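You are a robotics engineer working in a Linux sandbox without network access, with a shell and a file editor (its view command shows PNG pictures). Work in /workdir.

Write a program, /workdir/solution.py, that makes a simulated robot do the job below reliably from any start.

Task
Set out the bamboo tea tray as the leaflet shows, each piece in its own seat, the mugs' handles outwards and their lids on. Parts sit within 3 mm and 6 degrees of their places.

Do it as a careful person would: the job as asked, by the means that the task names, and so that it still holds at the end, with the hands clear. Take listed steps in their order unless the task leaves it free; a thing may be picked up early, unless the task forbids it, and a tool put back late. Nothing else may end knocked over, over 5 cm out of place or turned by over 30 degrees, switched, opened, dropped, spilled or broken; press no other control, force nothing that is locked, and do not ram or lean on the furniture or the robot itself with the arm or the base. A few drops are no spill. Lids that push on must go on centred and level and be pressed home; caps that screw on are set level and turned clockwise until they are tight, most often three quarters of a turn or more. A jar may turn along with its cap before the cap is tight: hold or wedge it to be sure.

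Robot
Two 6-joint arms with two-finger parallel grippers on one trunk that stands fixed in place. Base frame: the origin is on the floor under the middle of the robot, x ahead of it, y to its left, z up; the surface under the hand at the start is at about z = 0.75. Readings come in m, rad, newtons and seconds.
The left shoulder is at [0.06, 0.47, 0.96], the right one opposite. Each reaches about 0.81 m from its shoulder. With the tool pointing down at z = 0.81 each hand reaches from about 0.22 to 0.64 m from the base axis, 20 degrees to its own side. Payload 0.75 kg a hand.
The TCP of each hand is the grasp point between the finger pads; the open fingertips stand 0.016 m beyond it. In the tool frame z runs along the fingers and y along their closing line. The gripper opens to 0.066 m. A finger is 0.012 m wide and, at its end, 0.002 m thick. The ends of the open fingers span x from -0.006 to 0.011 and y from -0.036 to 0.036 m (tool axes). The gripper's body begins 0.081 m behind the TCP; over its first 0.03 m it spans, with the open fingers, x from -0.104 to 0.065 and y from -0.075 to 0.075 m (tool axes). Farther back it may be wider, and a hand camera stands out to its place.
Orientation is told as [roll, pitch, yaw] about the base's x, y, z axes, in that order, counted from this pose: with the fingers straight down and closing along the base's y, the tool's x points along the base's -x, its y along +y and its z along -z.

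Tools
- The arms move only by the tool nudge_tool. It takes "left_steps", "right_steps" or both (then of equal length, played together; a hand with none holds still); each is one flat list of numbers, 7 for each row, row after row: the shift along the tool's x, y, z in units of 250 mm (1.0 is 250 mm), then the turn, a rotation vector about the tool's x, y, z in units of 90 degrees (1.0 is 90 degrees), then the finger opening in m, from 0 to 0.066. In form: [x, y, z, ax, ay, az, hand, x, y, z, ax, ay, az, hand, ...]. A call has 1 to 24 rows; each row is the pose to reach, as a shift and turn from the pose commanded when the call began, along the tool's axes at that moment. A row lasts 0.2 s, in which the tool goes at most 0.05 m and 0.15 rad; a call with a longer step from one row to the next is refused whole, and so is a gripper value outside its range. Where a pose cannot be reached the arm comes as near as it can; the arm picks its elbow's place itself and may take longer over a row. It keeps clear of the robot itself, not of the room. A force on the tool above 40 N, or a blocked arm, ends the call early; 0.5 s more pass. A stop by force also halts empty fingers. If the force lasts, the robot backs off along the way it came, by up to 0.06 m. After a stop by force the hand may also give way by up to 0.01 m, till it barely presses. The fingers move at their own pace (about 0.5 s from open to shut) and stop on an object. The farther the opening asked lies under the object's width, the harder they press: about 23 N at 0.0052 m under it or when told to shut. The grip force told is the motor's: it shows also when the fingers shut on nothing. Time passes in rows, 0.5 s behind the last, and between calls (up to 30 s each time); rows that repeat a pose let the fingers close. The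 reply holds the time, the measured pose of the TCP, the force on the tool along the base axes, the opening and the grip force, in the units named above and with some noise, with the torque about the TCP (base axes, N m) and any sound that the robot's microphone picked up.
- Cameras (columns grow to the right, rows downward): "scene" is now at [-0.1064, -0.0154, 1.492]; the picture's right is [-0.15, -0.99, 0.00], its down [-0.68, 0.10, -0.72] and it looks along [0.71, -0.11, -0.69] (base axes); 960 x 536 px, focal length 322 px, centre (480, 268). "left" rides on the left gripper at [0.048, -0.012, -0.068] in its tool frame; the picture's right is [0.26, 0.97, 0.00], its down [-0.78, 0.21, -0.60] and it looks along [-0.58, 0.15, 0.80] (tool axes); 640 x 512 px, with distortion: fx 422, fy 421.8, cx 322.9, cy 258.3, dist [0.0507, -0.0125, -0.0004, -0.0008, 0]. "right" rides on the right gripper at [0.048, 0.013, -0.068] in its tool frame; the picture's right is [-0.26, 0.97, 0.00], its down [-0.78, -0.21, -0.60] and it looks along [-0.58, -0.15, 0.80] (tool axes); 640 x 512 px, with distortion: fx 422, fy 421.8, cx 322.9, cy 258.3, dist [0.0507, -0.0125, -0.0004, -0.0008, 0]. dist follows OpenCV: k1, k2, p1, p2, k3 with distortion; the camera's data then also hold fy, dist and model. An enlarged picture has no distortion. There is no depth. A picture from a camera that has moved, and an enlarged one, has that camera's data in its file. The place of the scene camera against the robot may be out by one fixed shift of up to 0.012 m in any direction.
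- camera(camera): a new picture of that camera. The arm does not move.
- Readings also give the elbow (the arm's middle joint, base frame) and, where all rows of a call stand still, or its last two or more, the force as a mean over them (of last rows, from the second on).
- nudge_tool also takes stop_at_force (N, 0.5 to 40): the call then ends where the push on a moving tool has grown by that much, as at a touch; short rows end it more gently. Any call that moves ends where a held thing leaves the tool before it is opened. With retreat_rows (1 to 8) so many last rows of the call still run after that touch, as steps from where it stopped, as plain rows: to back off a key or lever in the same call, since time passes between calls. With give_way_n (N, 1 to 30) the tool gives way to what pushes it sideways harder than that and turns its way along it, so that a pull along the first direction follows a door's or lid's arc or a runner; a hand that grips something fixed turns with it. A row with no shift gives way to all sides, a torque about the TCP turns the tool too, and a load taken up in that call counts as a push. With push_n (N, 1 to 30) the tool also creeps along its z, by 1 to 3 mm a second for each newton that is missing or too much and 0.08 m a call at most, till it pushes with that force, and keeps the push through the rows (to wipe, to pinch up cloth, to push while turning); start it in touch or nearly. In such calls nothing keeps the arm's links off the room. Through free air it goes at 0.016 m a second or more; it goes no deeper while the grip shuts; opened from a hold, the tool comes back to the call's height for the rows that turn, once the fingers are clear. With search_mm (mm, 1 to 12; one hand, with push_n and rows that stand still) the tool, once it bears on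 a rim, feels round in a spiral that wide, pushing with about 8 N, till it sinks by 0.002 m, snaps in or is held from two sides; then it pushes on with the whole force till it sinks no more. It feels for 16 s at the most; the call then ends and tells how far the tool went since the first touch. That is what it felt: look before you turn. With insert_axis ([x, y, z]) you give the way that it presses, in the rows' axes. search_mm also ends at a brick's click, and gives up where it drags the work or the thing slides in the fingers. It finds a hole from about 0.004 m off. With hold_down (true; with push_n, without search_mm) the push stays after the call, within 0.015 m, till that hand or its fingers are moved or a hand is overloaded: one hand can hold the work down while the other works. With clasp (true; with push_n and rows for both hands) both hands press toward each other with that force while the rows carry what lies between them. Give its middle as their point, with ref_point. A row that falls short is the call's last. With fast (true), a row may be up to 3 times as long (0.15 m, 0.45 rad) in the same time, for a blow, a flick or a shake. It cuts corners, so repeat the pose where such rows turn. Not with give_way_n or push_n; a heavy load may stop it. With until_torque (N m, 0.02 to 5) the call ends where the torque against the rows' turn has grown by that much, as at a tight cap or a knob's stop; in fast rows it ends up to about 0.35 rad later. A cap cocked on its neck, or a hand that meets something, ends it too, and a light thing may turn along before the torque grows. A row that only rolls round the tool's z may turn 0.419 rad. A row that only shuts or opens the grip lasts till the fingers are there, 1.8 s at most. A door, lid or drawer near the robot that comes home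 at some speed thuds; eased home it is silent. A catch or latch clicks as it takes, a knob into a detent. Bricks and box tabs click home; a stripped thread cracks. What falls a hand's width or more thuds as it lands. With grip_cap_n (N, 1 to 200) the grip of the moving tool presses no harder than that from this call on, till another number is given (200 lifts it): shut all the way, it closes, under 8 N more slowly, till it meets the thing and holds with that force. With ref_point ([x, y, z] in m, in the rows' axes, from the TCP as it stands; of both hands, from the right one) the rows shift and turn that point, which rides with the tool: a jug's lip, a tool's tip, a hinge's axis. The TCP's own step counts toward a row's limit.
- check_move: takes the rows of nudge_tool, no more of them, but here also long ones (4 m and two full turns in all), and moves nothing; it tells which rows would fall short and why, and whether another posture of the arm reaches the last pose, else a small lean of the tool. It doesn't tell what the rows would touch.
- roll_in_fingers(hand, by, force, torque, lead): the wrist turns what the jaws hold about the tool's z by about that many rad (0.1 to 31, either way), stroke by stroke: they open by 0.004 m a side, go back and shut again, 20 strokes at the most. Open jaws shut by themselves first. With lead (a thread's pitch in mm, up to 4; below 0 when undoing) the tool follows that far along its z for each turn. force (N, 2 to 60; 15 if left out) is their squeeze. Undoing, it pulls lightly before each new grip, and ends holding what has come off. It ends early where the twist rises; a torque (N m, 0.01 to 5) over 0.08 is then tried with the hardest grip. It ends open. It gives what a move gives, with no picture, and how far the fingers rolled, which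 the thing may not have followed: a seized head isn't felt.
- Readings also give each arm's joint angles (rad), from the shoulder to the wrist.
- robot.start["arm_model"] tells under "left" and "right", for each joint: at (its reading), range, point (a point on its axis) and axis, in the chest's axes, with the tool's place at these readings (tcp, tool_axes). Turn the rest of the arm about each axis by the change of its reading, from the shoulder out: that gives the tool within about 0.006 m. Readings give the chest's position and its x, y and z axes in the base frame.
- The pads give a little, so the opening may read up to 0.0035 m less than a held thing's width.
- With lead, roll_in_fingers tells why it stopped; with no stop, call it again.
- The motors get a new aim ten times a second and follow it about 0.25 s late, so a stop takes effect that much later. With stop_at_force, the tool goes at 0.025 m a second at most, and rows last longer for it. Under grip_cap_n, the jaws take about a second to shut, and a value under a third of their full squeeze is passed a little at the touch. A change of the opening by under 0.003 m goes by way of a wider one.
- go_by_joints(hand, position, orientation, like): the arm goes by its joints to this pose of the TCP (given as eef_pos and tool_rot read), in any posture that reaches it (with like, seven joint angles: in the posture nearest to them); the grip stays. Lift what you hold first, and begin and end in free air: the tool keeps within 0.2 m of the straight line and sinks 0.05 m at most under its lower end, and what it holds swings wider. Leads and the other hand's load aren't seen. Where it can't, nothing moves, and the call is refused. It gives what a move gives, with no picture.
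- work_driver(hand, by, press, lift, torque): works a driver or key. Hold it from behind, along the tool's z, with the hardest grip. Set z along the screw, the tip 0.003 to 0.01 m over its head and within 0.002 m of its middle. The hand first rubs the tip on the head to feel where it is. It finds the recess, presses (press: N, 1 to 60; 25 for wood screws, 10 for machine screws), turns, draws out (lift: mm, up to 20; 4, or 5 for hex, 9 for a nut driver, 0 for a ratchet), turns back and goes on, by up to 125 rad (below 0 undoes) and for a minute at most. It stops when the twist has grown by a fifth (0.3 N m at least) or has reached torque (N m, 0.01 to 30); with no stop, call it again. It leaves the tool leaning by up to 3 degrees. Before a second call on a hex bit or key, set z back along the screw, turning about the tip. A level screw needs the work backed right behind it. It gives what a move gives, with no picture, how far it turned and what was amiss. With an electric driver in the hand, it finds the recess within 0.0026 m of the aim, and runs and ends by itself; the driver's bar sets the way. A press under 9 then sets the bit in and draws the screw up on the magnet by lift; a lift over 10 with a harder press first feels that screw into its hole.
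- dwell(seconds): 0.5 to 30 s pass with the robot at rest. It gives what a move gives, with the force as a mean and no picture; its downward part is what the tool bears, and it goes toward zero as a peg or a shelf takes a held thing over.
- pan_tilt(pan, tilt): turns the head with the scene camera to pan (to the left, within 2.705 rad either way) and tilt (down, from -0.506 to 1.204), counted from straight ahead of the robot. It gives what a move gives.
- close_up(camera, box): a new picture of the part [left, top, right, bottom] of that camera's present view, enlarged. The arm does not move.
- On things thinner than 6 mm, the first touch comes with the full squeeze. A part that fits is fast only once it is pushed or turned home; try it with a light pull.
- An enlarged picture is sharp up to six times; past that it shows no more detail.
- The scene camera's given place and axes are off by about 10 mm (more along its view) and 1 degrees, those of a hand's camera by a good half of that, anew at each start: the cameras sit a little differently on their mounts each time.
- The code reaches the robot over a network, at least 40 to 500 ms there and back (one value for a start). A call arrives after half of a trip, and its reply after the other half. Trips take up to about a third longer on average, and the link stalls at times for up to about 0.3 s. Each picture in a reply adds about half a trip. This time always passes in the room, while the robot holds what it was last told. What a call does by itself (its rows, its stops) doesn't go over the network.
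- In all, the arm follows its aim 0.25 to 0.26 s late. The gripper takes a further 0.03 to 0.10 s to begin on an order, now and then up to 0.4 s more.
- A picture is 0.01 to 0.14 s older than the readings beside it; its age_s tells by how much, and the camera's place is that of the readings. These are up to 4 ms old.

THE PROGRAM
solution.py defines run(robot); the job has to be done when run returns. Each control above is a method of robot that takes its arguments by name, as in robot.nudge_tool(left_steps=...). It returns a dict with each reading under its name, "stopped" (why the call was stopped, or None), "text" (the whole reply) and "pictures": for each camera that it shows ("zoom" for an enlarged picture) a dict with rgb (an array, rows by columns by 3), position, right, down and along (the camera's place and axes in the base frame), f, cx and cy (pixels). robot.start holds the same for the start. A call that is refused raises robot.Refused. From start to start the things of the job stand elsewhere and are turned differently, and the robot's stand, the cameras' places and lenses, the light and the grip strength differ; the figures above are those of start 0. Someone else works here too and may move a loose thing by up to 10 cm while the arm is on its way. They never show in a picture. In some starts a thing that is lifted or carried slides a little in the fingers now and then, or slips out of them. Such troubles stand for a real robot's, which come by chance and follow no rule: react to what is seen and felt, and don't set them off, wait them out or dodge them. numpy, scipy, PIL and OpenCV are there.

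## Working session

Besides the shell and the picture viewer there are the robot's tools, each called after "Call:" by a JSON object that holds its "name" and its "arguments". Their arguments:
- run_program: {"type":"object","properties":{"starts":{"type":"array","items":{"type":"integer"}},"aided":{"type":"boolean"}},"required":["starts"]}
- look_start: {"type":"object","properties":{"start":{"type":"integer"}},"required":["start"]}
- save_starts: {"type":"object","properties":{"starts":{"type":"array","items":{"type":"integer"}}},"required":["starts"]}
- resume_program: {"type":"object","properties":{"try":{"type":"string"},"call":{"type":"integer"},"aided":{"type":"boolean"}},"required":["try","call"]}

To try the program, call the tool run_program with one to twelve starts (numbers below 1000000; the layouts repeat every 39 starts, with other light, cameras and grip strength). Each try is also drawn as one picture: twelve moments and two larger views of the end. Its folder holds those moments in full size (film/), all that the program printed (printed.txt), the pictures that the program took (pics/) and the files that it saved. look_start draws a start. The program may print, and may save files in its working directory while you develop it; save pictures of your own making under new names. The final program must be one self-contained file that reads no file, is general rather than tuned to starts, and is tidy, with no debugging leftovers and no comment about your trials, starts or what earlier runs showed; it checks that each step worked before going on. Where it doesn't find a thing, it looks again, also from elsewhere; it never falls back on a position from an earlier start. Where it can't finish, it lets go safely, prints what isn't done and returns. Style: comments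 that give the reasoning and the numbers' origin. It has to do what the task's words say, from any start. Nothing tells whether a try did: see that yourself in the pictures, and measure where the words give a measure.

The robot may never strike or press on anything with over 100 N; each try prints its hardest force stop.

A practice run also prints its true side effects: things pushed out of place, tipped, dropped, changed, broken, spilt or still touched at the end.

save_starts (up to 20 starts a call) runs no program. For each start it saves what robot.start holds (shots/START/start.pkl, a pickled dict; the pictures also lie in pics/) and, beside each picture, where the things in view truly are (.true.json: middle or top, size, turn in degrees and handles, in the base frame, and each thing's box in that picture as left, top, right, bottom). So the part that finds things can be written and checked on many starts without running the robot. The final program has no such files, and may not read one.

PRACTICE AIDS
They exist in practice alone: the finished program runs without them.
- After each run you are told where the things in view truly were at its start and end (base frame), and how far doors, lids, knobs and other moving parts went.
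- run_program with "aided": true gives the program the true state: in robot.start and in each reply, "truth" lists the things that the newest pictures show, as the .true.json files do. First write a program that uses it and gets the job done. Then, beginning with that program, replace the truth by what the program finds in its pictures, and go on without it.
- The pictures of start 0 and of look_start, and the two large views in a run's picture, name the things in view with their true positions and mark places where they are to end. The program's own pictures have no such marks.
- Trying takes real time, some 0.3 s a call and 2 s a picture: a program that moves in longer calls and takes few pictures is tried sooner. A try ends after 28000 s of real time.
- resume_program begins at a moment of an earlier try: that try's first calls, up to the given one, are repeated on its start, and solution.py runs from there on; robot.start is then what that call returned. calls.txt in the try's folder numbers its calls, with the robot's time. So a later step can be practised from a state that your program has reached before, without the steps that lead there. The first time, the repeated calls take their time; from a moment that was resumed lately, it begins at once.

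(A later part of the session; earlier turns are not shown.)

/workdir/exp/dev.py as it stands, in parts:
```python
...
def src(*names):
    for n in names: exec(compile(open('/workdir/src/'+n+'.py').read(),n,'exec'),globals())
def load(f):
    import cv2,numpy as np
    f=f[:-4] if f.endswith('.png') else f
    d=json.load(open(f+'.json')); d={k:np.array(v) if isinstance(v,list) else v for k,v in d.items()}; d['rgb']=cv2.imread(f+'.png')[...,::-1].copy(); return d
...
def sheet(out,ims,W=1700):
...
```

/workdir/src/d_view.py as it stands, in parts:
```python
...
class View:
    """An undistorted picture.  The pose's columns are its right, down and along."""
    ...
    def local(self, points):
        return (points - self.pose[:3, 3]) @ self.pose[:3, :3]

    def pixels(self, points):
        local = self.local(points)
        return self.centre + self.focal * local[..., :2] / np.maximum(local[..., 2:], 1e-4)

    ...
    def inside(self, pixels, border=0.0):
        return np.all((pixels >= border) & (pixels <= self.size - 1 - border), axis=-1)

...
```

```bash
cd /workdir; cat solution.py; cat exp/ba.py exp/fit_tray.py exp/mont.py exp/crop.py; ls runs/005_start2 runs/005_start2/pics | head -150; cat tmp/top.txt
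```

```text
import time, pickle, os, sys
import numpy as np, cv2
from scipy.spatial.transform import Rotation as Rot
DOWN = np.diag([-1.0, 1.0, -1.0])
def rv(v): return Rot.from_rotvec(v).as_matrix()
def logr(R): return Rot.from_matrix(R).as_rotvec()
def T_(R=None, p=None):
    T=np.eye(4)
    if R is not None: T[:3,:3]=R
    if p is not None: T[:3,3]=p
    return T
def rpy2R(r): return Rot.from_euler('xyz', r).as_matrix() @ DOWN
def R2rpy(R): return Rot.from_matrix(R @ DOWN).as_euler('xyz')
def Rx(a): return rv([a,0,0])
def Ry(a): return rv([0,a,0])
def Rz(a): return rv([0,0,a])
def fk(side,q):
    s = 1 if side=='right' else -1
    q0,q1,q2,q3,q4,q5=q
    p=np.array([0.06,-0.47*s,0.96]); R=Rz(s*q0)@Ry(q1)
    p=p+R@[0.06,0,0.3]; R=R@Ry(q2); p=p+R@[0,0,0.3]
    R=R@Rz(s*q3)@Ry(q4)@Rz(s*q5)
    return T_(R,p+R@[0,0,0.1997])
def q6(r,side): return np.array(r[side+'_joint angles'])[[0,1,3,4,5,6]]
def pose(r,side): return T_(rpy2R(r[side+'_tool_rot']), r[side+'_eef_pos'])
class Log:
    def __init__(s,robot): s.r=robot; s.L=[('start',{},s.strip(robot.start),0)]
    def strip(s,r):
        d=dict(r); d['pictures']={k:{a:b for a,b in v.items() if a!='rgb'} for k,v in r.get('pictures',{}).items()}; return d
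    def __call__(s,name,tag=None,**kw):
        t=time.time(); r=getattr(s.r,name)(**kw); s.L.append((name,dict(kw,tag=tag),s.strip(r),time.time()-t)); return r
    def save(s): pickle.dump(s.L,open('log.pkl','wb'))
class Arm:
    def __init__(s,log,side): s.log=log; s.side=side; s.cmd=None; s.w=0.066
    def joints(s,T):
        r=s.log('go_by_joints',hand=s.side,position=list(map(float,T[:3,3])),orientation=list(map(float,R2rpy(T[:3,:3]))),tag=T.copy()); s.cmd=T.copy(); return r
    def move(s,T,step=0.04,hold=0,w=None,**kw):
        if w is not None: s.w=w
        D=np.linalg.inv(s.cmd)@T; v=logr(D[:3,:3])
        n=int(max(1,np.ceil(max(np.linalg.norm(D[:3,3])/step,np.linalg.norm(v)/0.14))))
        rows=[list(D[:3,3]*i/n/0.25)+list(v*i/n/(np.pi/2))+[s.w] for i in list(range(1,n+1))+[n]*hold]
        r=s.log('nudge_tool',**{s.side+'_steps':[float(x) for x in sum(rows,[])]},tag=T.copy(),**kw); s.cmd=T.copy(); return r
def ik(side,T,flip=False):
    s = 1 if side=='right' else -1
    w=T[:3,3]-0.1997*T[:3,2]-[0.06,-0.47*s,0.96]
    h=np.arctan2(w[1],w[0]); r=np.hypot(w[0],w[1]); d=np.hypot(r,w[2])
    a,b=np.hypot(.06,.3),.3; off=np.arctan2(.06,.3)
    c=(d*d-a*a-b*b)/(2*a*b)
    if abs(c)>1: return None
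    e=np.arccos(c); q1=np.arctan2(r,w[2])-np.arctan2(b*np.sin(e),a+b*np.cos(e))-off; q2=e+off
    M=(Rz(h)@Ry(q1+q2)).T@T[:3,:3]
    q4=np.arccos(np.clip(M[2,2],-1,1)); q3=np.arctan2(M[1,2],M[0,2]); q5=np.arctan2(M[2,1],-M[2,0])
    return np.array([s*h,q1,q2,s*q3,q4,s*q5])
def proj(pic,P):
    d=np.asarray(P)-pic['position']; z=d@pic['along']
    return np.array([pic['cx']+pic['f']*(d@pic['right'])/z, pic['cy']+pic['f']*(d@pic['down'])/z])
def zoom(log,cam,pic,P,k,tag=None):
    h,w=pic['rgb'].shape[:2]; u,v=proj(pic,P); a,b=w/k/2,h/k/2
    u=np.clip(u,a,w-a); v=np.clip(v,b,h-b)
    return log('close_up',camera=cam,box=[int(u-a),int(v-b),int(u+a),int(v+b)],tag=tag)
def tool(p,yaw=0,tilt=0,az=0):
    return T_(Rz(az)@Ry(-tilt)@Rz(yaw-az)@DOWN,p)
def look(P,d,yaw,tilt=0,az=None,side='right'):
    T=tool([0,0,0],yaw,tilt,yaw if az is None else az)
    a=T[:3,:3]@[-0.58,-0.15 if side=='right' else 0.15,0.8]
    T[:3,3]=np.asarray(P)-a*d
    return T
def run(robot):
    log=Log(robot); L=Arm(log,'left'); R=Arm(log,'right')
    th=robot.start['truth']
    c=np.array(th[0]['centre']); rad=np.radians
    PL=T_(DOWN,[0.2,0.55,1.1]); PR=T_(DOWN,[0.2,-0.62,1.1])
    L.joints(PL); R.joints(PR)
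    log('pan_tilt',pan=float(np.arctan2(c[1],c[0]+0.1)),tilt=0.85)
    sc=log('camera',camera='scene')['pictures']['scene']
    for d in [(0,0.0,0),(0,-0.36,0),(0,0.36,0)]:
        zoom(log,'scene',sc,c+d,4)
    def go(a,T):
        q=ik('right',T)
        if q is None or abs(q[4])>2.15 or abs(q[5])>3.0: return False
        try: a.joints(T); return True
        except robot.Refused as e: print('refused',e); return False
    rng=np.random.default_rng(1); n=0
    while n<18:
        T=look(c+[rng.uniform(-.06,.04),rng.uniform(-.15,.05),0],rng.uniform(.16,.26),rad(rng.uniform(-60,150)),rad(rng.uniform(-5,40)),rad(rng.uniform(-20,100)))
        a=T[:3,:3]@[-0.58,-0.15,0.8]
        if a[2]>-0.6 or T[2,3]<0.89: continue
        if go(R,T): log('camera',camera='right'); n+=1
    log('close_up',camera='right',box=[0,0,640,512]); log('close_up',camera='right',box=[160,60,480,316])
    # gripper silhouettes
    p=np.array([-0.11,0,1.485]); tgt=c+[0.0,-0.05,0]; d=(tgt-p)/np.linalg.norm(tgt-p); P=tgt-d*0.22
    for tilt,roll in [(-38,0),(-38,30),(-38,60),(-38,90),(-38,120),(-38,150),(-38,-45),(-38,-90),(0,45),(0,135),(-55,90)]:
        T=tool(P,0,rad(tilt),0)@T_(Rz(-rad(roll))); T=T@T_(None,[0,0,0.04])
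        if go(R,T): zoom(log,'scene',sc,P-0.02*T[:3,2],3.6,tag=('grip',tilt,roll))
    go(R,look(c+[0,-0.05,0],0.17,rad(40),0))
    for w in (0.066,0.05,0.035,0.02,0.008,0.0):
        R.move(R.cmd,w=w,hold=3); log('camera',camera='right')
    R.move(R.cmd,w=0.066,hold=2)
    # friction
    def jm(qs):
        rows=[]
        for q in qs:
            D=np.linalg.inv(R.cmd)@fk('right',q); rows+=list(D[:3,3]/0.25)+list(logr(D[:3,:3])/(np.pi/2))+[0.066]
        log('nudge_tool',right_steps=[float(x) for x in rows],tag=('joint',np.array(qs))); R.cmd=fk('right',qs[-1])
    for T in (tool([0.36,-0.25,0.95],0.5),tool([0.56,-0.03,0.95],0.6,0.6,0.7)):
        go(R,T); q=ik('right',T); s=np.array([1,1,-1,1,1,-1.])
        for n,big in ((2,0.07),(10,0.07),(1,0.05),(5,0.07)):
            jm([q+s*big*(i+1)/n for i in range(n)]); q=q+s*big
            for st in (0,0.002,0.002,0.002,0.004): q=q+s*st; jm([q])
            b=np.array([3.5,17,12,5,6,5])*0.001
            jm([q-s*b]); jm([q-s*b]); q=q+s*0.002; jm([q]); jm([q])
            s=-s
    log.save()
from scipy.spatial import cKDTree
def shape_derivs(fn,D,keys):
    m=Mesh(fn(D)); out=np.zeros((len(m.points),3,len(keys))); h=0.03
    for k,key in enumerate(keys):
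        pts=np.vstack([p for p,_ in fn(dict(D,**{key:D[key]+h}))])*MM
        d,i=cKDTree(pts).query(m.points); dv=(pts[i]-m.points)/(h*MM); dv[d>4*h*MM]=0; out[:,:,k]=dv
    return m,out
class Prob:
    """poses: dict name->[pose, sigma6 (own axes)]; views: list (view, posekey, offset pose); bodies: list (name, fn or mesh, posekey, group)"""
    def __init__(s,D,keys): s.D=D; s.D0=dict(D); s.keys=keys; s.poses={}; s.views=[]; s.bodies=[]
    def pose(s,k,T,sig): s.poses[k]=[T.copy(),np.array(sig,float),T.copy()]
    def step(s,reach,spread,coarse=0,freeze=False,verbose=True,dsig=3.0):
        names=list(s.poses); n=6*len(names)+len(s.keys); ix={k:6*i for i,k in enumerate(names)}; cache={}; B=[]
        for name,fn,pk,grp in s.bodies:
            if fn not in cache: cache[fn]=(fn,None) if isinstance(fn,Mesh) else (Mesh(fn(s.D)),None) if freeze else shape_derivs(fn,s.D,s.keys)
            b=Body(name,cache[fn][0],s.poses[pk][0],veil=name.startswith('veil')); b.dv=cache[fn][1]; b.pk=pk; b.grp=grp; B.append(b)
        s.B=B; items=[]
        for v,pk,off,grp in s.views:
            v.pose=s.poses[pk][0]@off; bs=[b for b in B if b.grp in grp]; tg=[b for b in bs if not b.veil and not b.name.startswith('_')]; v.bs=bs; v.tg=tg
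            e=Edges(v,tg,bs,4,700)
            if len(e)<5: continue
            sh=np.zeros((len(e),2))
            if coarse:
                if coarse>0: sh[:]=e.best_shift(np.arange(len(e)),np.eye(2)*coarse**2)[0]
                else:
                    for k in range(len(tg)):
                        r=np.flatnonzero(e.target==k)
                        if len(r)>10: sh[r]=e.best_shift(r,np.eye(2)*coarse**2)[0]
            e.search(sh,reach); G=e.gradients(e.normals); A=np.zeros((len(e),n)); A[:,ix[pk]:ix[pk]+6]-=G@twist_map(s.poses[pk][0])
            for k,b in enumerate(tg):
                r=np.flatnonzero(e.target==k); A[r,ix[b.pk]:ix[b.pk]+6]+=G[r]@twist_map(b.pose)
                if b.dv is not None and len(r):
                    ed=b.mesh.edges[e.index[r]]; p=apply(inv(b.pose),e.points[r]); a,c=b.mesh.points[ed[:,0]],b.mesh.points[ed[:,1]]
                    t=(np.linalg.norm(p-a,axis=1)/np.linalg.norm(c-a,axis=1))[:,None,None]
                    A[r,6*len(names):]=np.einsum('ni,nik->nk',G[r,3:]@b.pose[:3,:3],b.dv[ed[:,0]]*(1-t)+b.dv[ed[:,1]]*t)*MM
            items.append((e,A,np.sum(sh*e.normals,1)))
        sig=np.concatenate([s.poses[k][1] for k in names]+[np.full(len(s.keys),dsig)]); x0=np.concatenate([six_of(inv(s.poses[k][2])@s.poses[k][0]) for k in names]+[[s.D[k]-s.D0[k] for k in s.keys]])
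        dx=None
        for sp in np.geomspace(max(spread,reach/2),spread,7):
            H=np.diag(1/sig**2); g=-x0/sig**2; st=[]
            for e,A,ex in items:
                ex=ex if dx is None else A@dx
                o,w=e.matches(ex,sp); H=H+A.T@(A*w[:,None])/sp**2*0.3; g=g+A.T@(w*o)/sp**2*0.3; st.append((len(w),np.mean(w>0.35),np.sqrt(np.sum(w*(o-ex)**2)/(w.sum()+1e-9))))
            dx=np.linalg.solve(H,g)
        for k in names: s.poses[k][0]=s.poses[k][0]@small_pose(dx[ix[k]:ix[k]+6])
        for k,d in zip(s.keys,dx[6*len(names):]): s.D[k]=s.D[k]+float(d)
        s.sd=dict(zip(s.keys,np.sqrt(np.diag(np.linalg.inv(H)))[6*len(names):]))
        for v,pk,off,grp in s.views: v.pose=s.poses[pk][0]@off
        for b in B: b.pose=s.poses[b.pk][0]
        if verbose: print(' '.join('%d/%.2f/%.2f'%x for x in st))
    def show(s): print(' '.join('%s=%.2f(%.2f)'%(k,s.D[k],s.sd[k]) for k in s.keys))
exec(open('/workdir/exp/dev.py').read()); src('a_geom','c_mesh','d_view'); exec(open('exp/shapes0.py').read()); exec(open('exp/ba.py').read())
np.set_printoptions(precision=2,suppress=True,linewidth=170)
D.update(th=16,tc=12,mx=-64,my=96,mr=33,mz=8,ox=74,oy=-2.5,osx=43.5,osy=155,oz=8,k1=88,k2=30,ky=-128,kr=15.5,kz=8,bx=70,by=127,bsx=85,bsy=70,s0=-115,s1=-33,s2=14,sz=11,Rx=-20,Rsx=310,Rsy=234,Lx=-5,Ly=317,Lsx=340,Lsy=234,rx=-135,ry=-317,rsx=28,rsy=180,rh=30,dx=-55,dsy=16,dsx=46,dh=20,dc=2,dix=36,diy=5.5,p1=118,p2=19,p3=-141,p0=-42,psx=20,psy=24)
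P=Prob(D,list(D)); H=[]
for st,run,c,fs in [(0,'002_start0',(0.54,0.005),['005','006','007']),(2,'004_start2',(0.44,-0.045),None),(9,'004_start9',(0.44,-0.045),None),(18,'004_start18',(0.44,0.005),None)]:
    d=f'runs/{run}/pics/'; F=[d+f+'_zoom' for f in fs] if fs else [f for i,f in enumerate(sorted(glob.glob(d+'*zoom.png'))[:7]) if i!=2]
    P.pose(f't{st}',pose_of(None,[*c,0.75]),[1e-6]*6); P.bodies+=[('tray',tray_p,f't{st}',st),('mats',mats_p,f't{st}',st)]
    for f in F:
        v=View(load(f),'scene'); P.pose(f'c{st}',v.told,[.02,.02,.02,.01,.01,.015]); P.views.append((v,f'c{st}',np.eye(4),[st]))
    H+=[(f,st) for f in sorted(glob.glob(d+'*_right.png')+glob.glob(d+'*_left.png')) if '000_' not in f]
t=time.time(); k=dict(verbose=False)
P.step(14,3,25,True,**k); P.step(8,2,0,True,**k);P.step(5,1,0,True,**k); P.step(6,1.5,**k); P.step(5,1,**k); P.step(4,0.8); P.show(); print(time.time()-t)
pickle.dump((D,{k:v[0] for k,v in P.poses.items()}),open('tmp/D.pkl','wb'))
tm,mm=Mesh(tray_p(D)),Mesh(mats_p(D)); ims=[]; out={}
for f,st in H:
    Q=Prob(D,[]); v=View(load(f),'hand'); Q.pose('t',P.poses[f't{st}'][0],[1e-6]*6); Q.bodies=[('tray',tm,'t',0),('mats',mm,'t',0)]
    Q.pose('c',v.told,[.06]*3+[.008]*3); Q.views=[(v,'c',np.eye(4),[0])]
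    for a in [(14,4,25),(12,3,0),(8,2,0),(6,1.2,0),(4,0.8,0)]: Q.step(*a,freeze=True,verbose=False)
    e=Edges(v,v.tg,v.bs); e.search(np.zeros((len(e),2)),3); w=e.matches(np.zeros(len(e)),1.0)[1]
    print(st,os.path.basename(f),'%.2f'%np.mean(w>.35),'rot',turn_vector(v.pose[:3,:3]@v.told[:3,:3].T)/DEG,'own',six_of(inv(v.told)@v.pose)[:3]/DEG,'pos',(v.pose[:3,3]-v.told[:3,3])/MM)
    out[f]=v.pose
    if st==2: ims.append(cv2.resize(draw(v,v.tg,v.bs,1,spacing=2),None,fx=.52,fy=.52,interpolation=cv2.INTER_AREA))
pickle.dump(out,open('tmp/H.pkl','wb')); sheet('tmp/a.png',ims[:25])
import sys,cv2,numpy as np,os
out,cols,w=sys.argv[1],int(sys.argv[2]),int(sys.argv[3]); ims=[]
for f in sys.argv[4:]:
    im=cv2.imread(f); im=cv2.resize(im,(w,int(im.shape[0]*w/im.shape[1])),interpolation=cv2.INTER_AREA)
    cv2.putText(im,os.path.basename(f)[:-4],(4,14),0,0.45,(0,255,255),1); ims.append(im)
h=max(i.shape[0] for i in ims); ims=[np.pad(i,((0,h-i.shape[0]),(0,0),(0,0))) for i in ims]
while len(ims)%cols: ims.append(ims[0]*0)
cv2.imwrite(out,np.vstack([np.hstack(ims[i:i+cols]) for i in range(0,len(ims),cols)]))
import sys,cv2,numpy as np
# crop.py out scale gain file:x0,y0,x1,y1 ...
out,k,g=sys.argv[1],float(sys.argv[2]),float(sys.argv[3]); ims=[]
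for a in sys.argv[4:]:
    f,b=a.split(':'); x0,y0,x1,y1=map(int,b.split(','))
    im=cv2.imread(f)[y0:y1,x0:x1]; im=(255*np.clip(im/255*g,0,1)**0.8).astype(np.uint8)
    ims.append(cv2.resize(im,None,fx=k,fy=k,interpolation=cv2.INTER_CUBIC))
rows=[[]]
for i in ims:
    if sum(j.shape[1] for j in rows[-1])+i.shape[1]>1700 and rows[-1]: rows.append([])
    rows[-1].append(i)
R=[]
for r in rows:
    h=max(i.shape[0] for i in r); R.append(np.hstack([np.pad(i,((0,h-i.shape[0]),(0,0),(0,0))) for i in r]))
w=max(r.shape[1] for r in R)
cv2.imwrite(out,np.vstack([np.pad(r,((0,0),(0,w-r.shape[1]),(0,0))) for r in R]))
runs/005_start2:
calls.txt
film
film.png
log.pkl
pics
printed.txt
solution.py

runs/005_start2/pics:
000_left.json
000_left.png
000_right.json
000_right.png
000_scene.json
000_scene.png
005_scene.json
005_scene.png
006_zoom.json
006_zoom.png
007_zoom.json
007_zoom.png
008_zoom.json
008_zoom.png
010_right.json
010_right.png
013_right.json
013_right.png
016_right.json
016_right.png
018_right.json
018_right.png
020_right.json
020_right.png
023_right.json
023_right.png
025_right.json
025_right.png
028_right.json
028_right.png
030_right.json
030_right.png
033_right.json
033_right.png
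035_right.json
035_right.png
037_right.json
037_right.png
040_right.json
040_right.png
042_right.json
042_right.png
044_right.json
044_right.png
047_right.json
047_right.png
049_right.json
049_right.png
051_right.json
051_right.png
052_zoom.json
052_zoom.png
053_zoom.json
053_zoom.png
056_zoom.json
056_zoom.png
058_zoom.json
058_zoom.png
061_zoom.json
061_zoom.png
063_zoom.json
063_zoom.png
065_zoom.json
065_zoom.png
068_zoom.json
068_zoom.png
070_zoom.json
070_zoom.png
073_zoom.json
073_zoom.png
075_zoom.json
075_zoom.png
078_zoom.json
078_zoom.png
080_zoom.json
080_zoom.png
084_right.json
084_right.png
086_right.json
086_right.png
088_right.json
088_right.png
091_right.json
091_right.png
093_right.json
093_right.png
095_right.json
095_right.png
  439 root      20   0    1388   1040    944 S   0.0   0.0   0:00.12 memfd:sea+
  440 agent     20   0    6020   5060   3788 S   0.0   0.1   0:00.09 bash
  864 root      20   0       0      0      0 I   0.0   0.0   0:00.00 kworker/0+
 1183 root      20   0       0      0      0 I   0.0   0.0   0:00.00 kworker/u+
 1364 root      20   0       0      0      0 I   0.0   0.0   0:00.01 kworker/0+
 1405 root      20   0       0      0      0 I   0.0   0.0   0:00.00 kdamond.0
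 1416 agent     20   0    5760   2636   1624 S   0.0   0.1   0:00.00 bash
 1427 agent     20   0    8452   5740   3464 R   0.0   0.1   0:00.00 top
 1428 agent     20   0    7696   3192   2804 S   0.0   0.1   0:00.00 tail
 1429 agent     20   0    4520   2668   2296 S   0.0   0.1   0:00.00 grep
 1430 agent     20   0    7696   3292   2904 S   0.0   0.1   0:00.00 tail
```

View /workdir/start0/pics/000_scene.png

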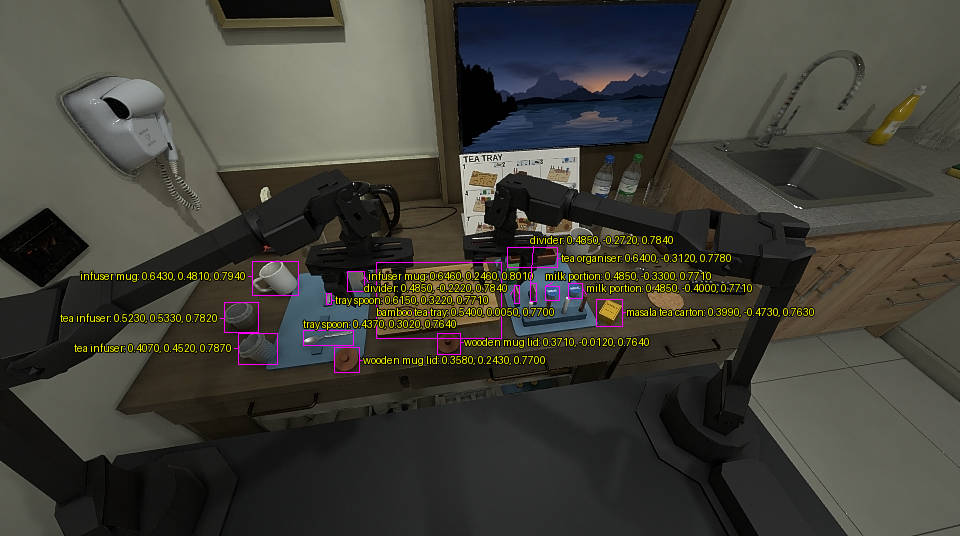

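```bash
cd /workdir; ls runs/002_start0/pics runs/004_start2/pics | grep png | tr '\n' ' '; python -c "
import json
d=json.load(open('shots/0/pics/000_scene.true.json'))
print(json.dumps(d)[:3500])"
```

```text
000_left.png 000_right.png 000_scene.png 003_scene.png 004_zoom.png 005_zoom.png 006_zoom.png 007_zoom.png 000_left.png 000_right.png 000_scene.png 005_scene.png 006_zoom.png 007_zoom.png 008_zoom.png 009_zoom.png 010_zoom.png 011_zoom.png 012_zoom.png 015_right.png 017_right.png 019_right.png 023_right.png 025_right.png 028_right.png 032_right.png 035_right.png 037_right.png 039_right.png 042_right.png 044_right.png 046_right.png 049_right.png 051_right.png 053_right.png 060_left.png 062_left.png 065_left.png 070_left.png 072_left.png 075_left.png 077_left.png 080_left.png 082_left.png 085_left.png 087_left.png 090_left.png 094_zoom.png 096_zoom.png 099_zoom.png 101_zoom.png 104_zoom.png {"time_s": 0.0, "things": [{"name": "bamboo tea tray", "centre": [0.54, 0.005, 0.77], "size": [0.34, 0.24, 0.04], "yaw": -90.0, "tilt": 0, "foot_top_z": [0.75, 0.79], "box": [376, 262, 501, 338]}, {"name": "infuser mug", "centre": [0.643, 0.481, 0.794], "size": [0.1, 0.066, 0.085], "yaw": 110.0, "tilt": 10, "foot_top_z": [0.741, 0.846], "box": [252, 261, 298, 295]}, {"name": "tea infuser", "centre": [0.523, 0.533, 0.782], "size": [0.066, 0.063, 0.064], "yaw": 150.0, "tilt": 0, "foot_top_z": [0.75, 0.814], "box": [224, 302, 258, 332]}, {"name": "wooden mug lid", "centre": [0.358, 0.243, 0.77], "size": [0.06, 0.06, 0.028], "yaw": 158.0, "tilt": 20, "foot_top_z": [0.744, 0.797], "box": [334, 347, 359, 372]}, {"name": "tray spoon", "centre": [0.437, 0.302, 0.764], "size": [0.026, 0.124, 0.012], "yaw": 9.0, "tilt": 0, "foot_top_z": [0.758, 0.769], "box": [303, 330, 353, 345]}, {"name":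 "infuser mug", "centre": [0.646, 0.246, 0.801], "size": [0.1, 0.066, 0.085], "yaw": 0.0, "tilt": 0, "foot_top_z": [0.758, 0.843], "box": [347, 271, 364, 291]}, {"name": "tea infuser", "centre": [0.407, 0.452, 0.787], "size": [0.066, 0.063, 0.064], "yaw": 39.0, "tilt": 19, "foot_top_z": [0.742, 0.832], "box": [238, 333, 277, 364]}, {"name": "wooden mug lid", "centre": [0.371, -0.012, 0.764], "size": [0.06, 0.06, 0.028], "yaw": -171.0, "tilt": 0, "foot_top_z": [0.75, 0.778], "box": [437, 333, 460, 354]}, {"name": "tray spoon", "centre": [0.615, 0.322, 0.771], "size": [0.026, 0.124, 0.012], "yaw": -90.0, "tilt": 0, "foot_top_z": [0.765, 0.776], "box": [326, 293, 331, 304]}, {"name": "tea organiser", "centre": [0.64, -0.312, 0.778], "size": [0.154, 0.042, 0.04], "yaw": -90.0, "tilt": 0, "foot_top_z": [0.758, 0.798], "box": [507, 247, 557, 267]}, {"name": "divider", "centre": [0.485, -0.222, 0.784], "size": [0.004, 0.034, 0.052], "yaw": -90.0, "tilt": 0, "foot_top_z": [0.758, 0.81], "box": [514, 285, 519, 303]}, {"name": "milk portion", "centre": [0.485, -0.33, 0.771], "size": [0.039, 0.039, 0.026], "yaw": -90.0, "tilt": 0, "foot_top_z": [0.758, 0.784], "box": [545, 286, 559, 300]}, {"name": "divider", "centre": [0.485, -0.272, 0.784], "size": [0.004, 0.034, 0.052], "yaw": -90.0, "tilt": 0, "foot_top_z": [0.758, 0.81], "box": [530, 283, 536, 301]}, {"name": "milk portion", "centre": [0.485, -0.4, 0.771], "size": [0.039, 0.039, 0.026], "yaw": -90.0, "tilt": 0, "foot_top_z": [0.758, 0.784], "box": [568, 283, 582, 298]}, {"name": "breakfast tea carton", "centre": [0.701, -0.148, 0.782], "size": [0.043, 0.027, 0.064], "yaw": 21.0, "tilt": 0, "foot_top_z": [0.75, 0.814]}, {"name": "masala tea carton", "centre": [0.399, -0.473, 0.763], "size": [0.043, 0.027, 0.064], "yaw": -136.0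, "tilt": 90, "foot_top_z": [0.75, 0.777], "box": [596, 299, 622, 326]}]}
```

```bash
cd /workdir; python exp/mont.py tmp/a.png 3 600 runs/002_start0/pics/*zoom.png
```

```text
(no output)
```

View /workdir/tmp/a.png

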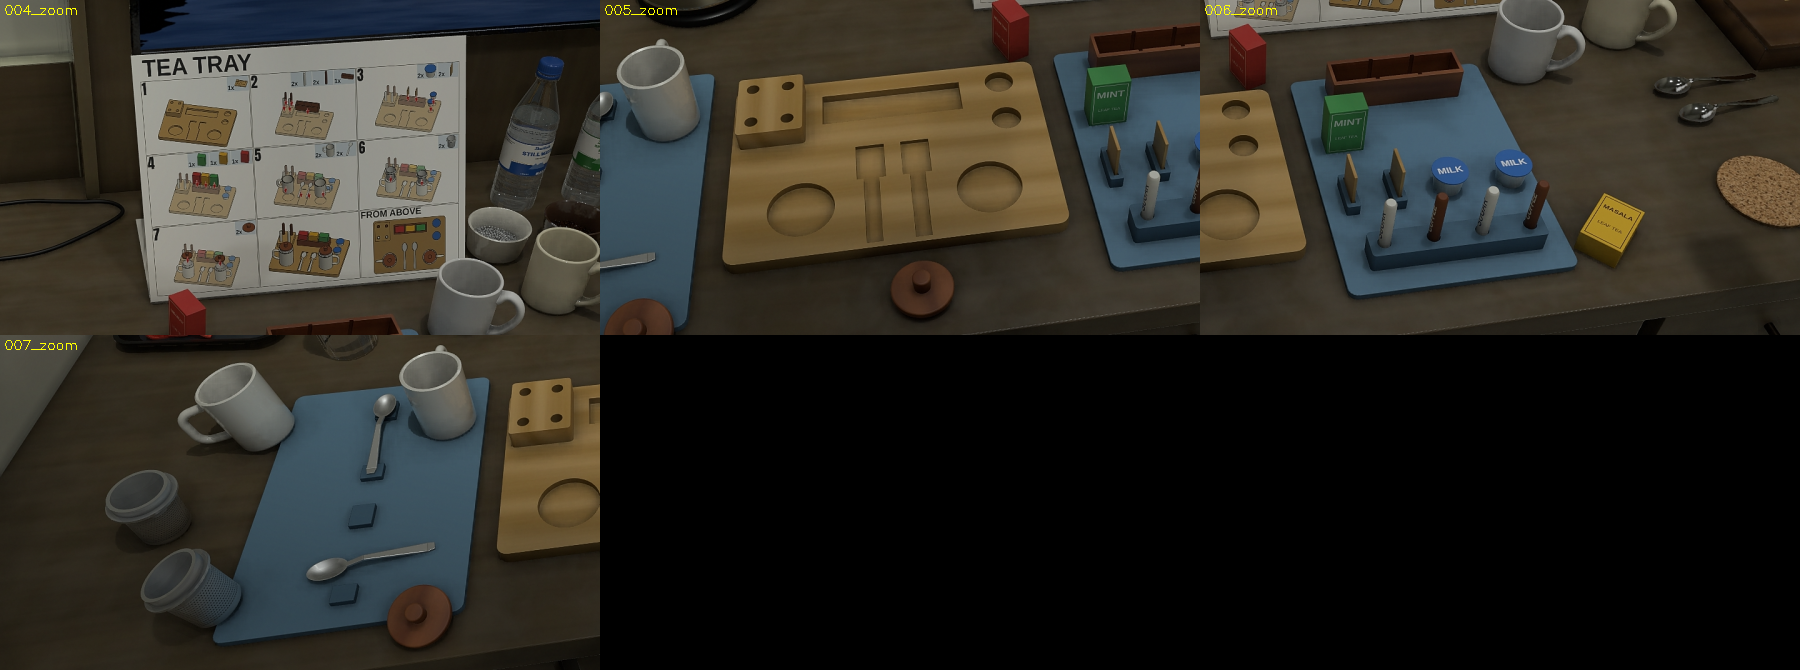

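```bash
cd /workdir; python exp/mont.py tmp/a.png 3 620 $(ls runs/005_start2/pics/*zoom.png | tail -11) runs/002_start0/pics/004_zoom.png; python - <<'E'
import cv2,numpy as np
im=cv2.imread('/workdir/tmp/a.png'); cv2.imwrite('/workdir/tmp/a.png',(255*np.clip(im/255*1.8,0,1)**0.7).astype(np.uint8))
E
```

```text
(no output)
```

View /workdir/tmp/a.png

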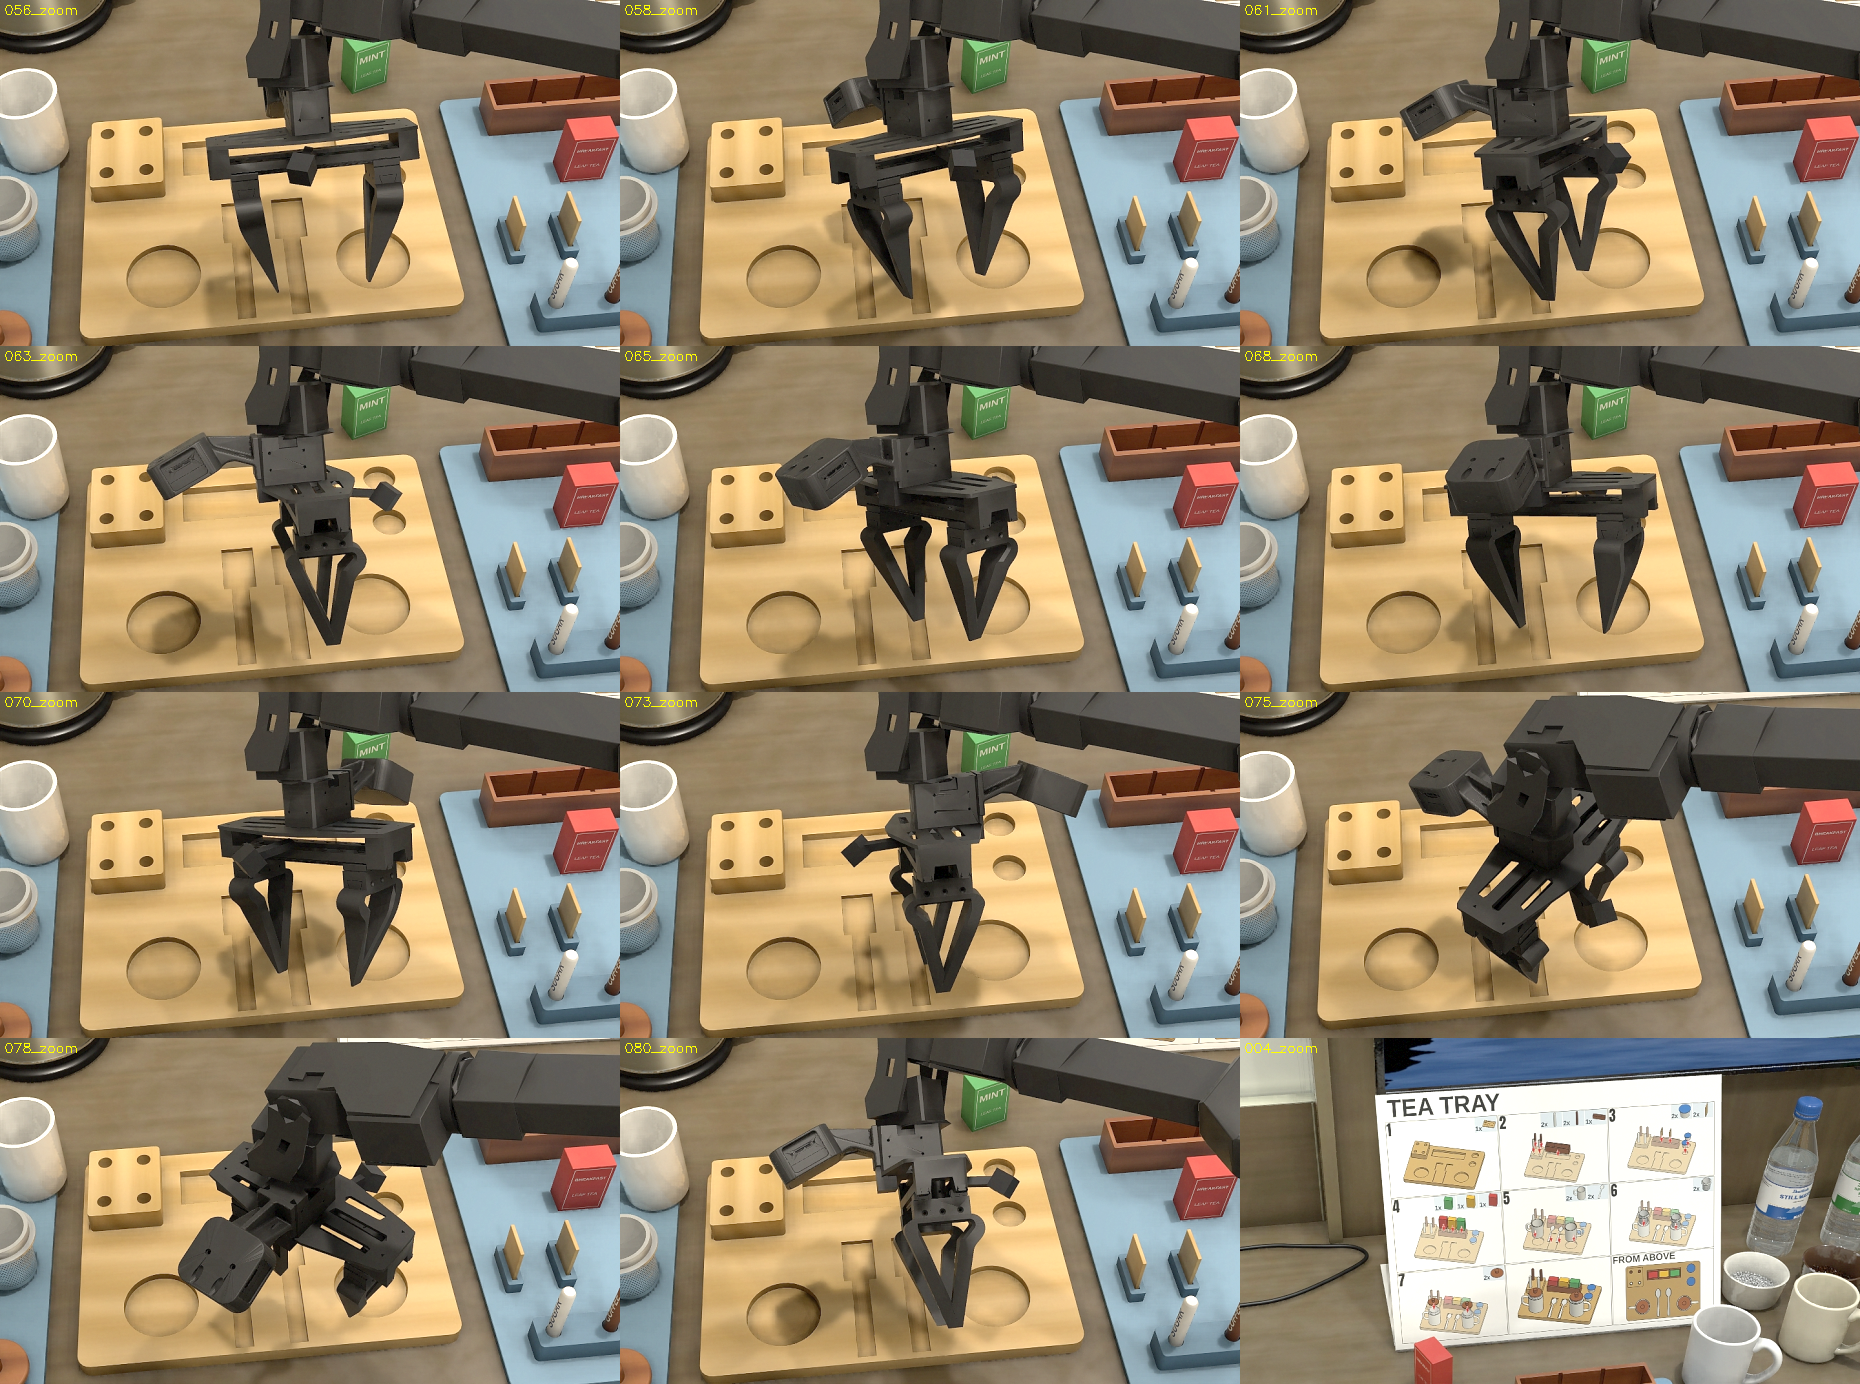

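```bash
cd /workdir; cat > exp/pcrop.py <<'E'
# pcrop.py out name scale gain run... : crops of a named thing from all pictures of runs
exec(open('/workdir/exp/dev.py').read()); src('a_geom','c_mesh','d_view')
out,name,size,gain,kind=sys.argv[1],sys.argv[2],int(sys.argv[3]),float(sys.argv[4]),sys.argv[5]; ims=[]
for run in sys.argv[6:]:
    st=int(run.split('start')[1]); th=json.load(open(f'shots/{st}/pics/000_scene.true.json'))['things']; C=[]
    for f in sorted(glob.glob(f'runs/{run}/pics/*.png')):
        if not any(k in f for k in kind.split(',')) or '000_' in f: continue
        v=View(load(f),'x')
        for i,t in enumerate(th):
            if name not in t['name']: continue
            c=np.array(t['centre']); d=v.local(c)[2]; p=v.pixels(c); r=v.focal*(max(t['size'])*0.6+0.012)/d
            if d>0.05 and v.inside(p,r*0.5): C.append((r,f,i,p,v,t))
    seen={}
    for r,f,i,p,v,t in sorted(C,key=lambda c:-c[0]):
        seen[i]=seen.get(i,0)+1
        if seen[i]>(1 if kind=='zoom' else 3): continue
        im=cv2.getRectSubPix(v.rgb,(int(2*r),int(2*r)),tuple(map(float,p)))[...,::-1]
        im=cv2.resize((255*np.clip(im/255*gain,0,1)**0.75).astype(np.uint8),(size,size),interpolation=cv2.INTER_CUBIC)
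        cv2.putText(im,f"{run[2:]} {os.path.basename(f)[:5]} t{t['tilt']}",(2,12),0,0.42,(0,255,255),1); ims.append(im)
sheet(out,ims,1750)
E
python exp/pcrop.py tmp/a.png 'tea infuser' 430 1.8 zoom 002_start0 004_start2 004_start9 004_start18;python exp/pcrop.py tmp/b.png 'tea infuser' 340 2.2 left,right 004_start2 004_start9 004_start18
```

```text
(no output)
```

View /workdir/tmp/a.png

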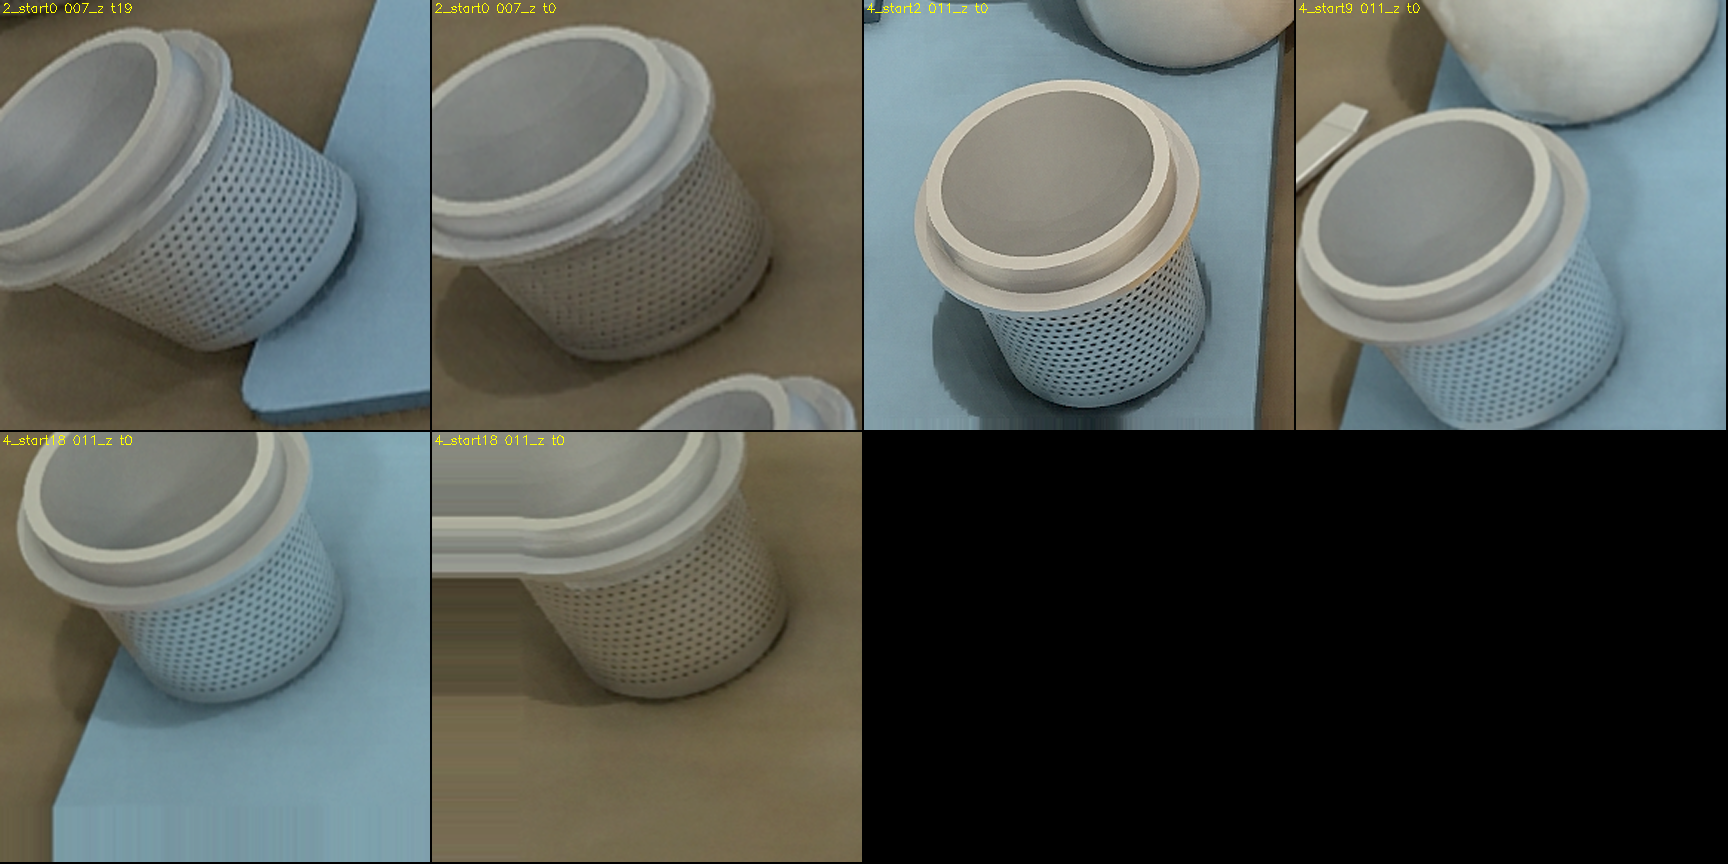

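View /workdir/tmp/b.png

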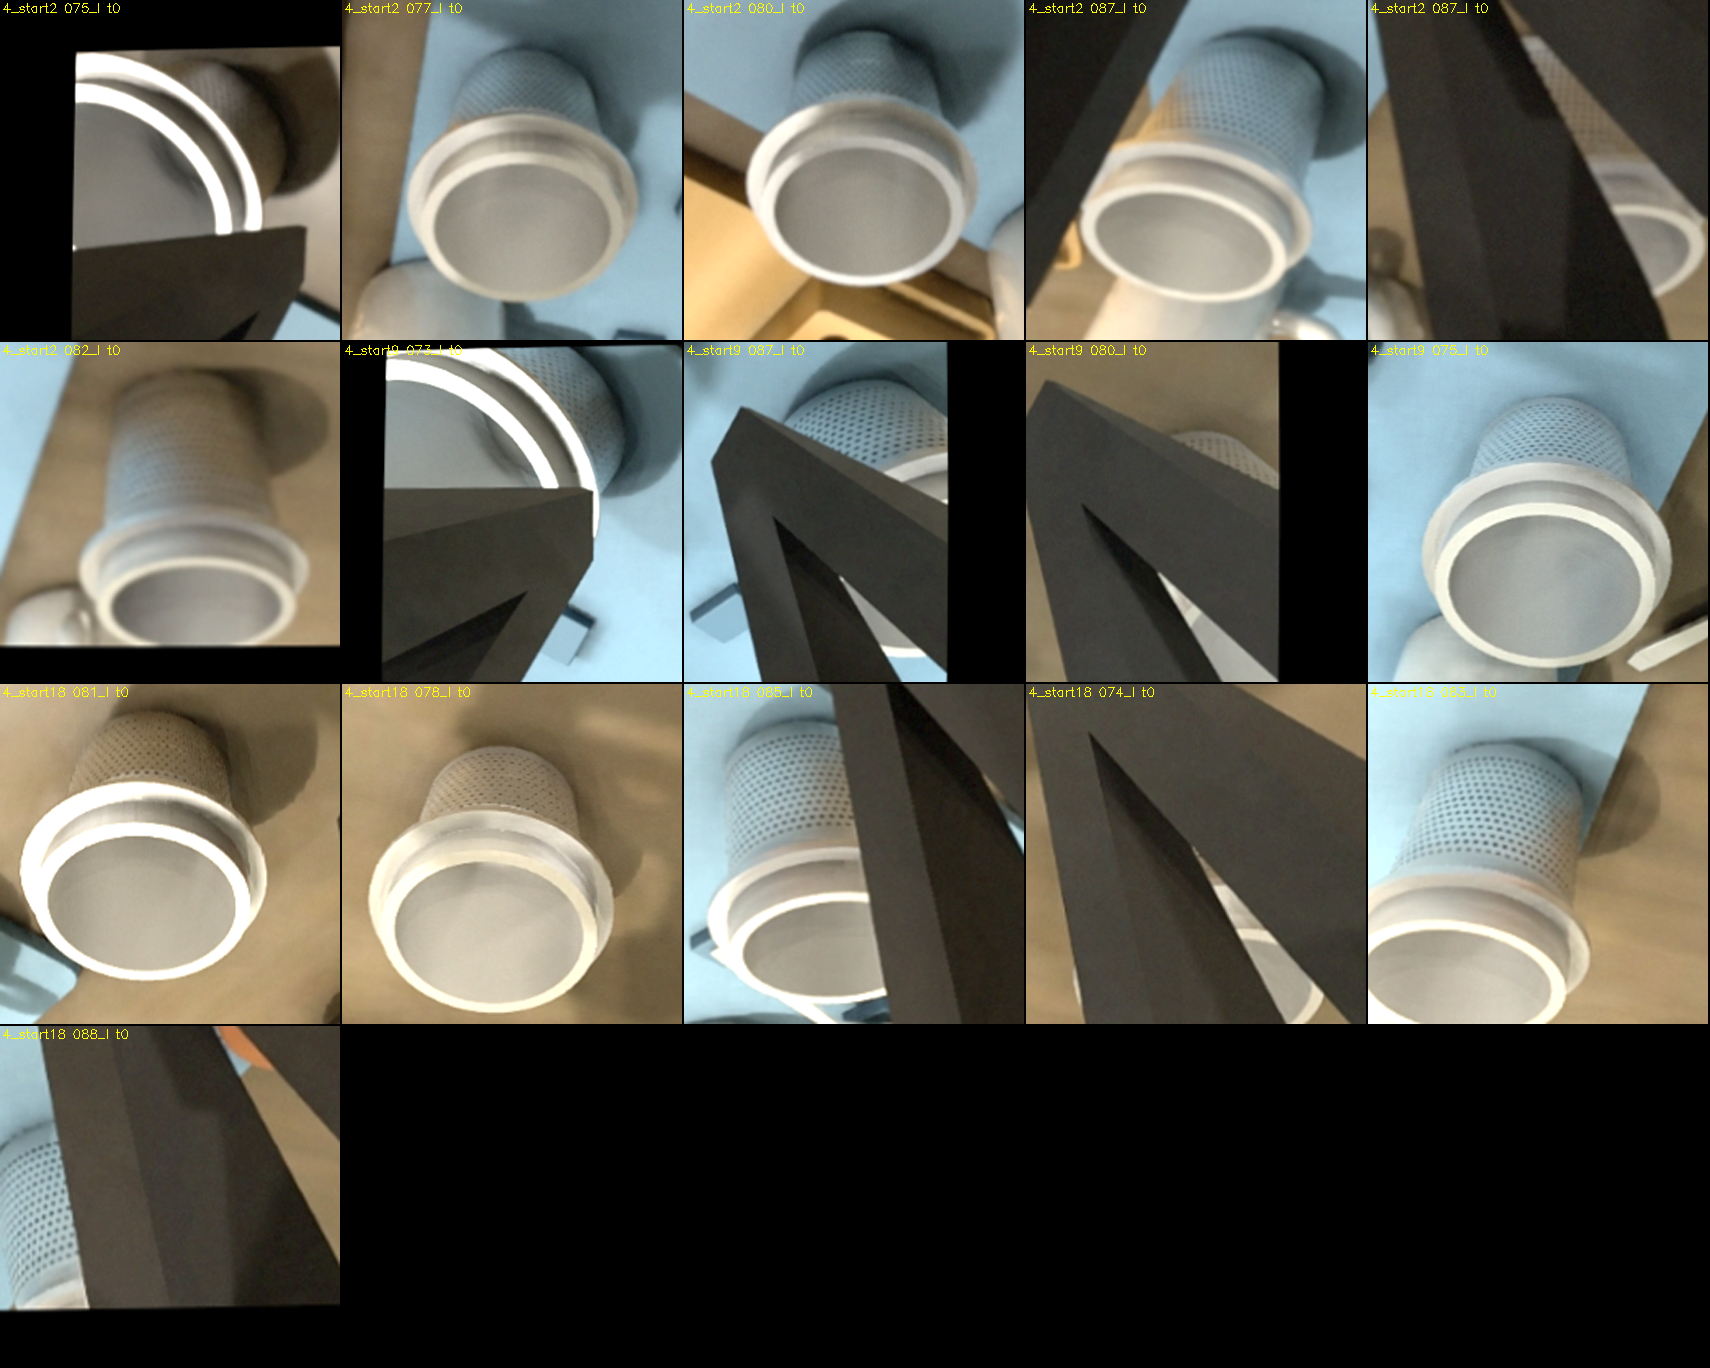

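```bash
cd /workdir; R="002_start0 004_start2 004_start9 004_start18"; python exp/pcrop.py tmp/c1.png 'lid' 285 1.8 zoom $R; python exp/pcrop.py tmp/c2.png 'milk' 215 1.6 zoom $R; python exp/pcrop.py tmp/c3.png 'spoon' 430 1.5 zoom $R; python exp/pcrop.py tmp/c4.png 'infuser mug' 345 1.2 zoom $R; python - <<'E'
exec(open('/workdir/exp/dev.py').read()); import cv2,numpy as np
sheet('tmp/a.png',[cv2.imread(f'tmp/c{i}.png') for i in (1,2,3,4)])
E
```

```text
(no output)
```

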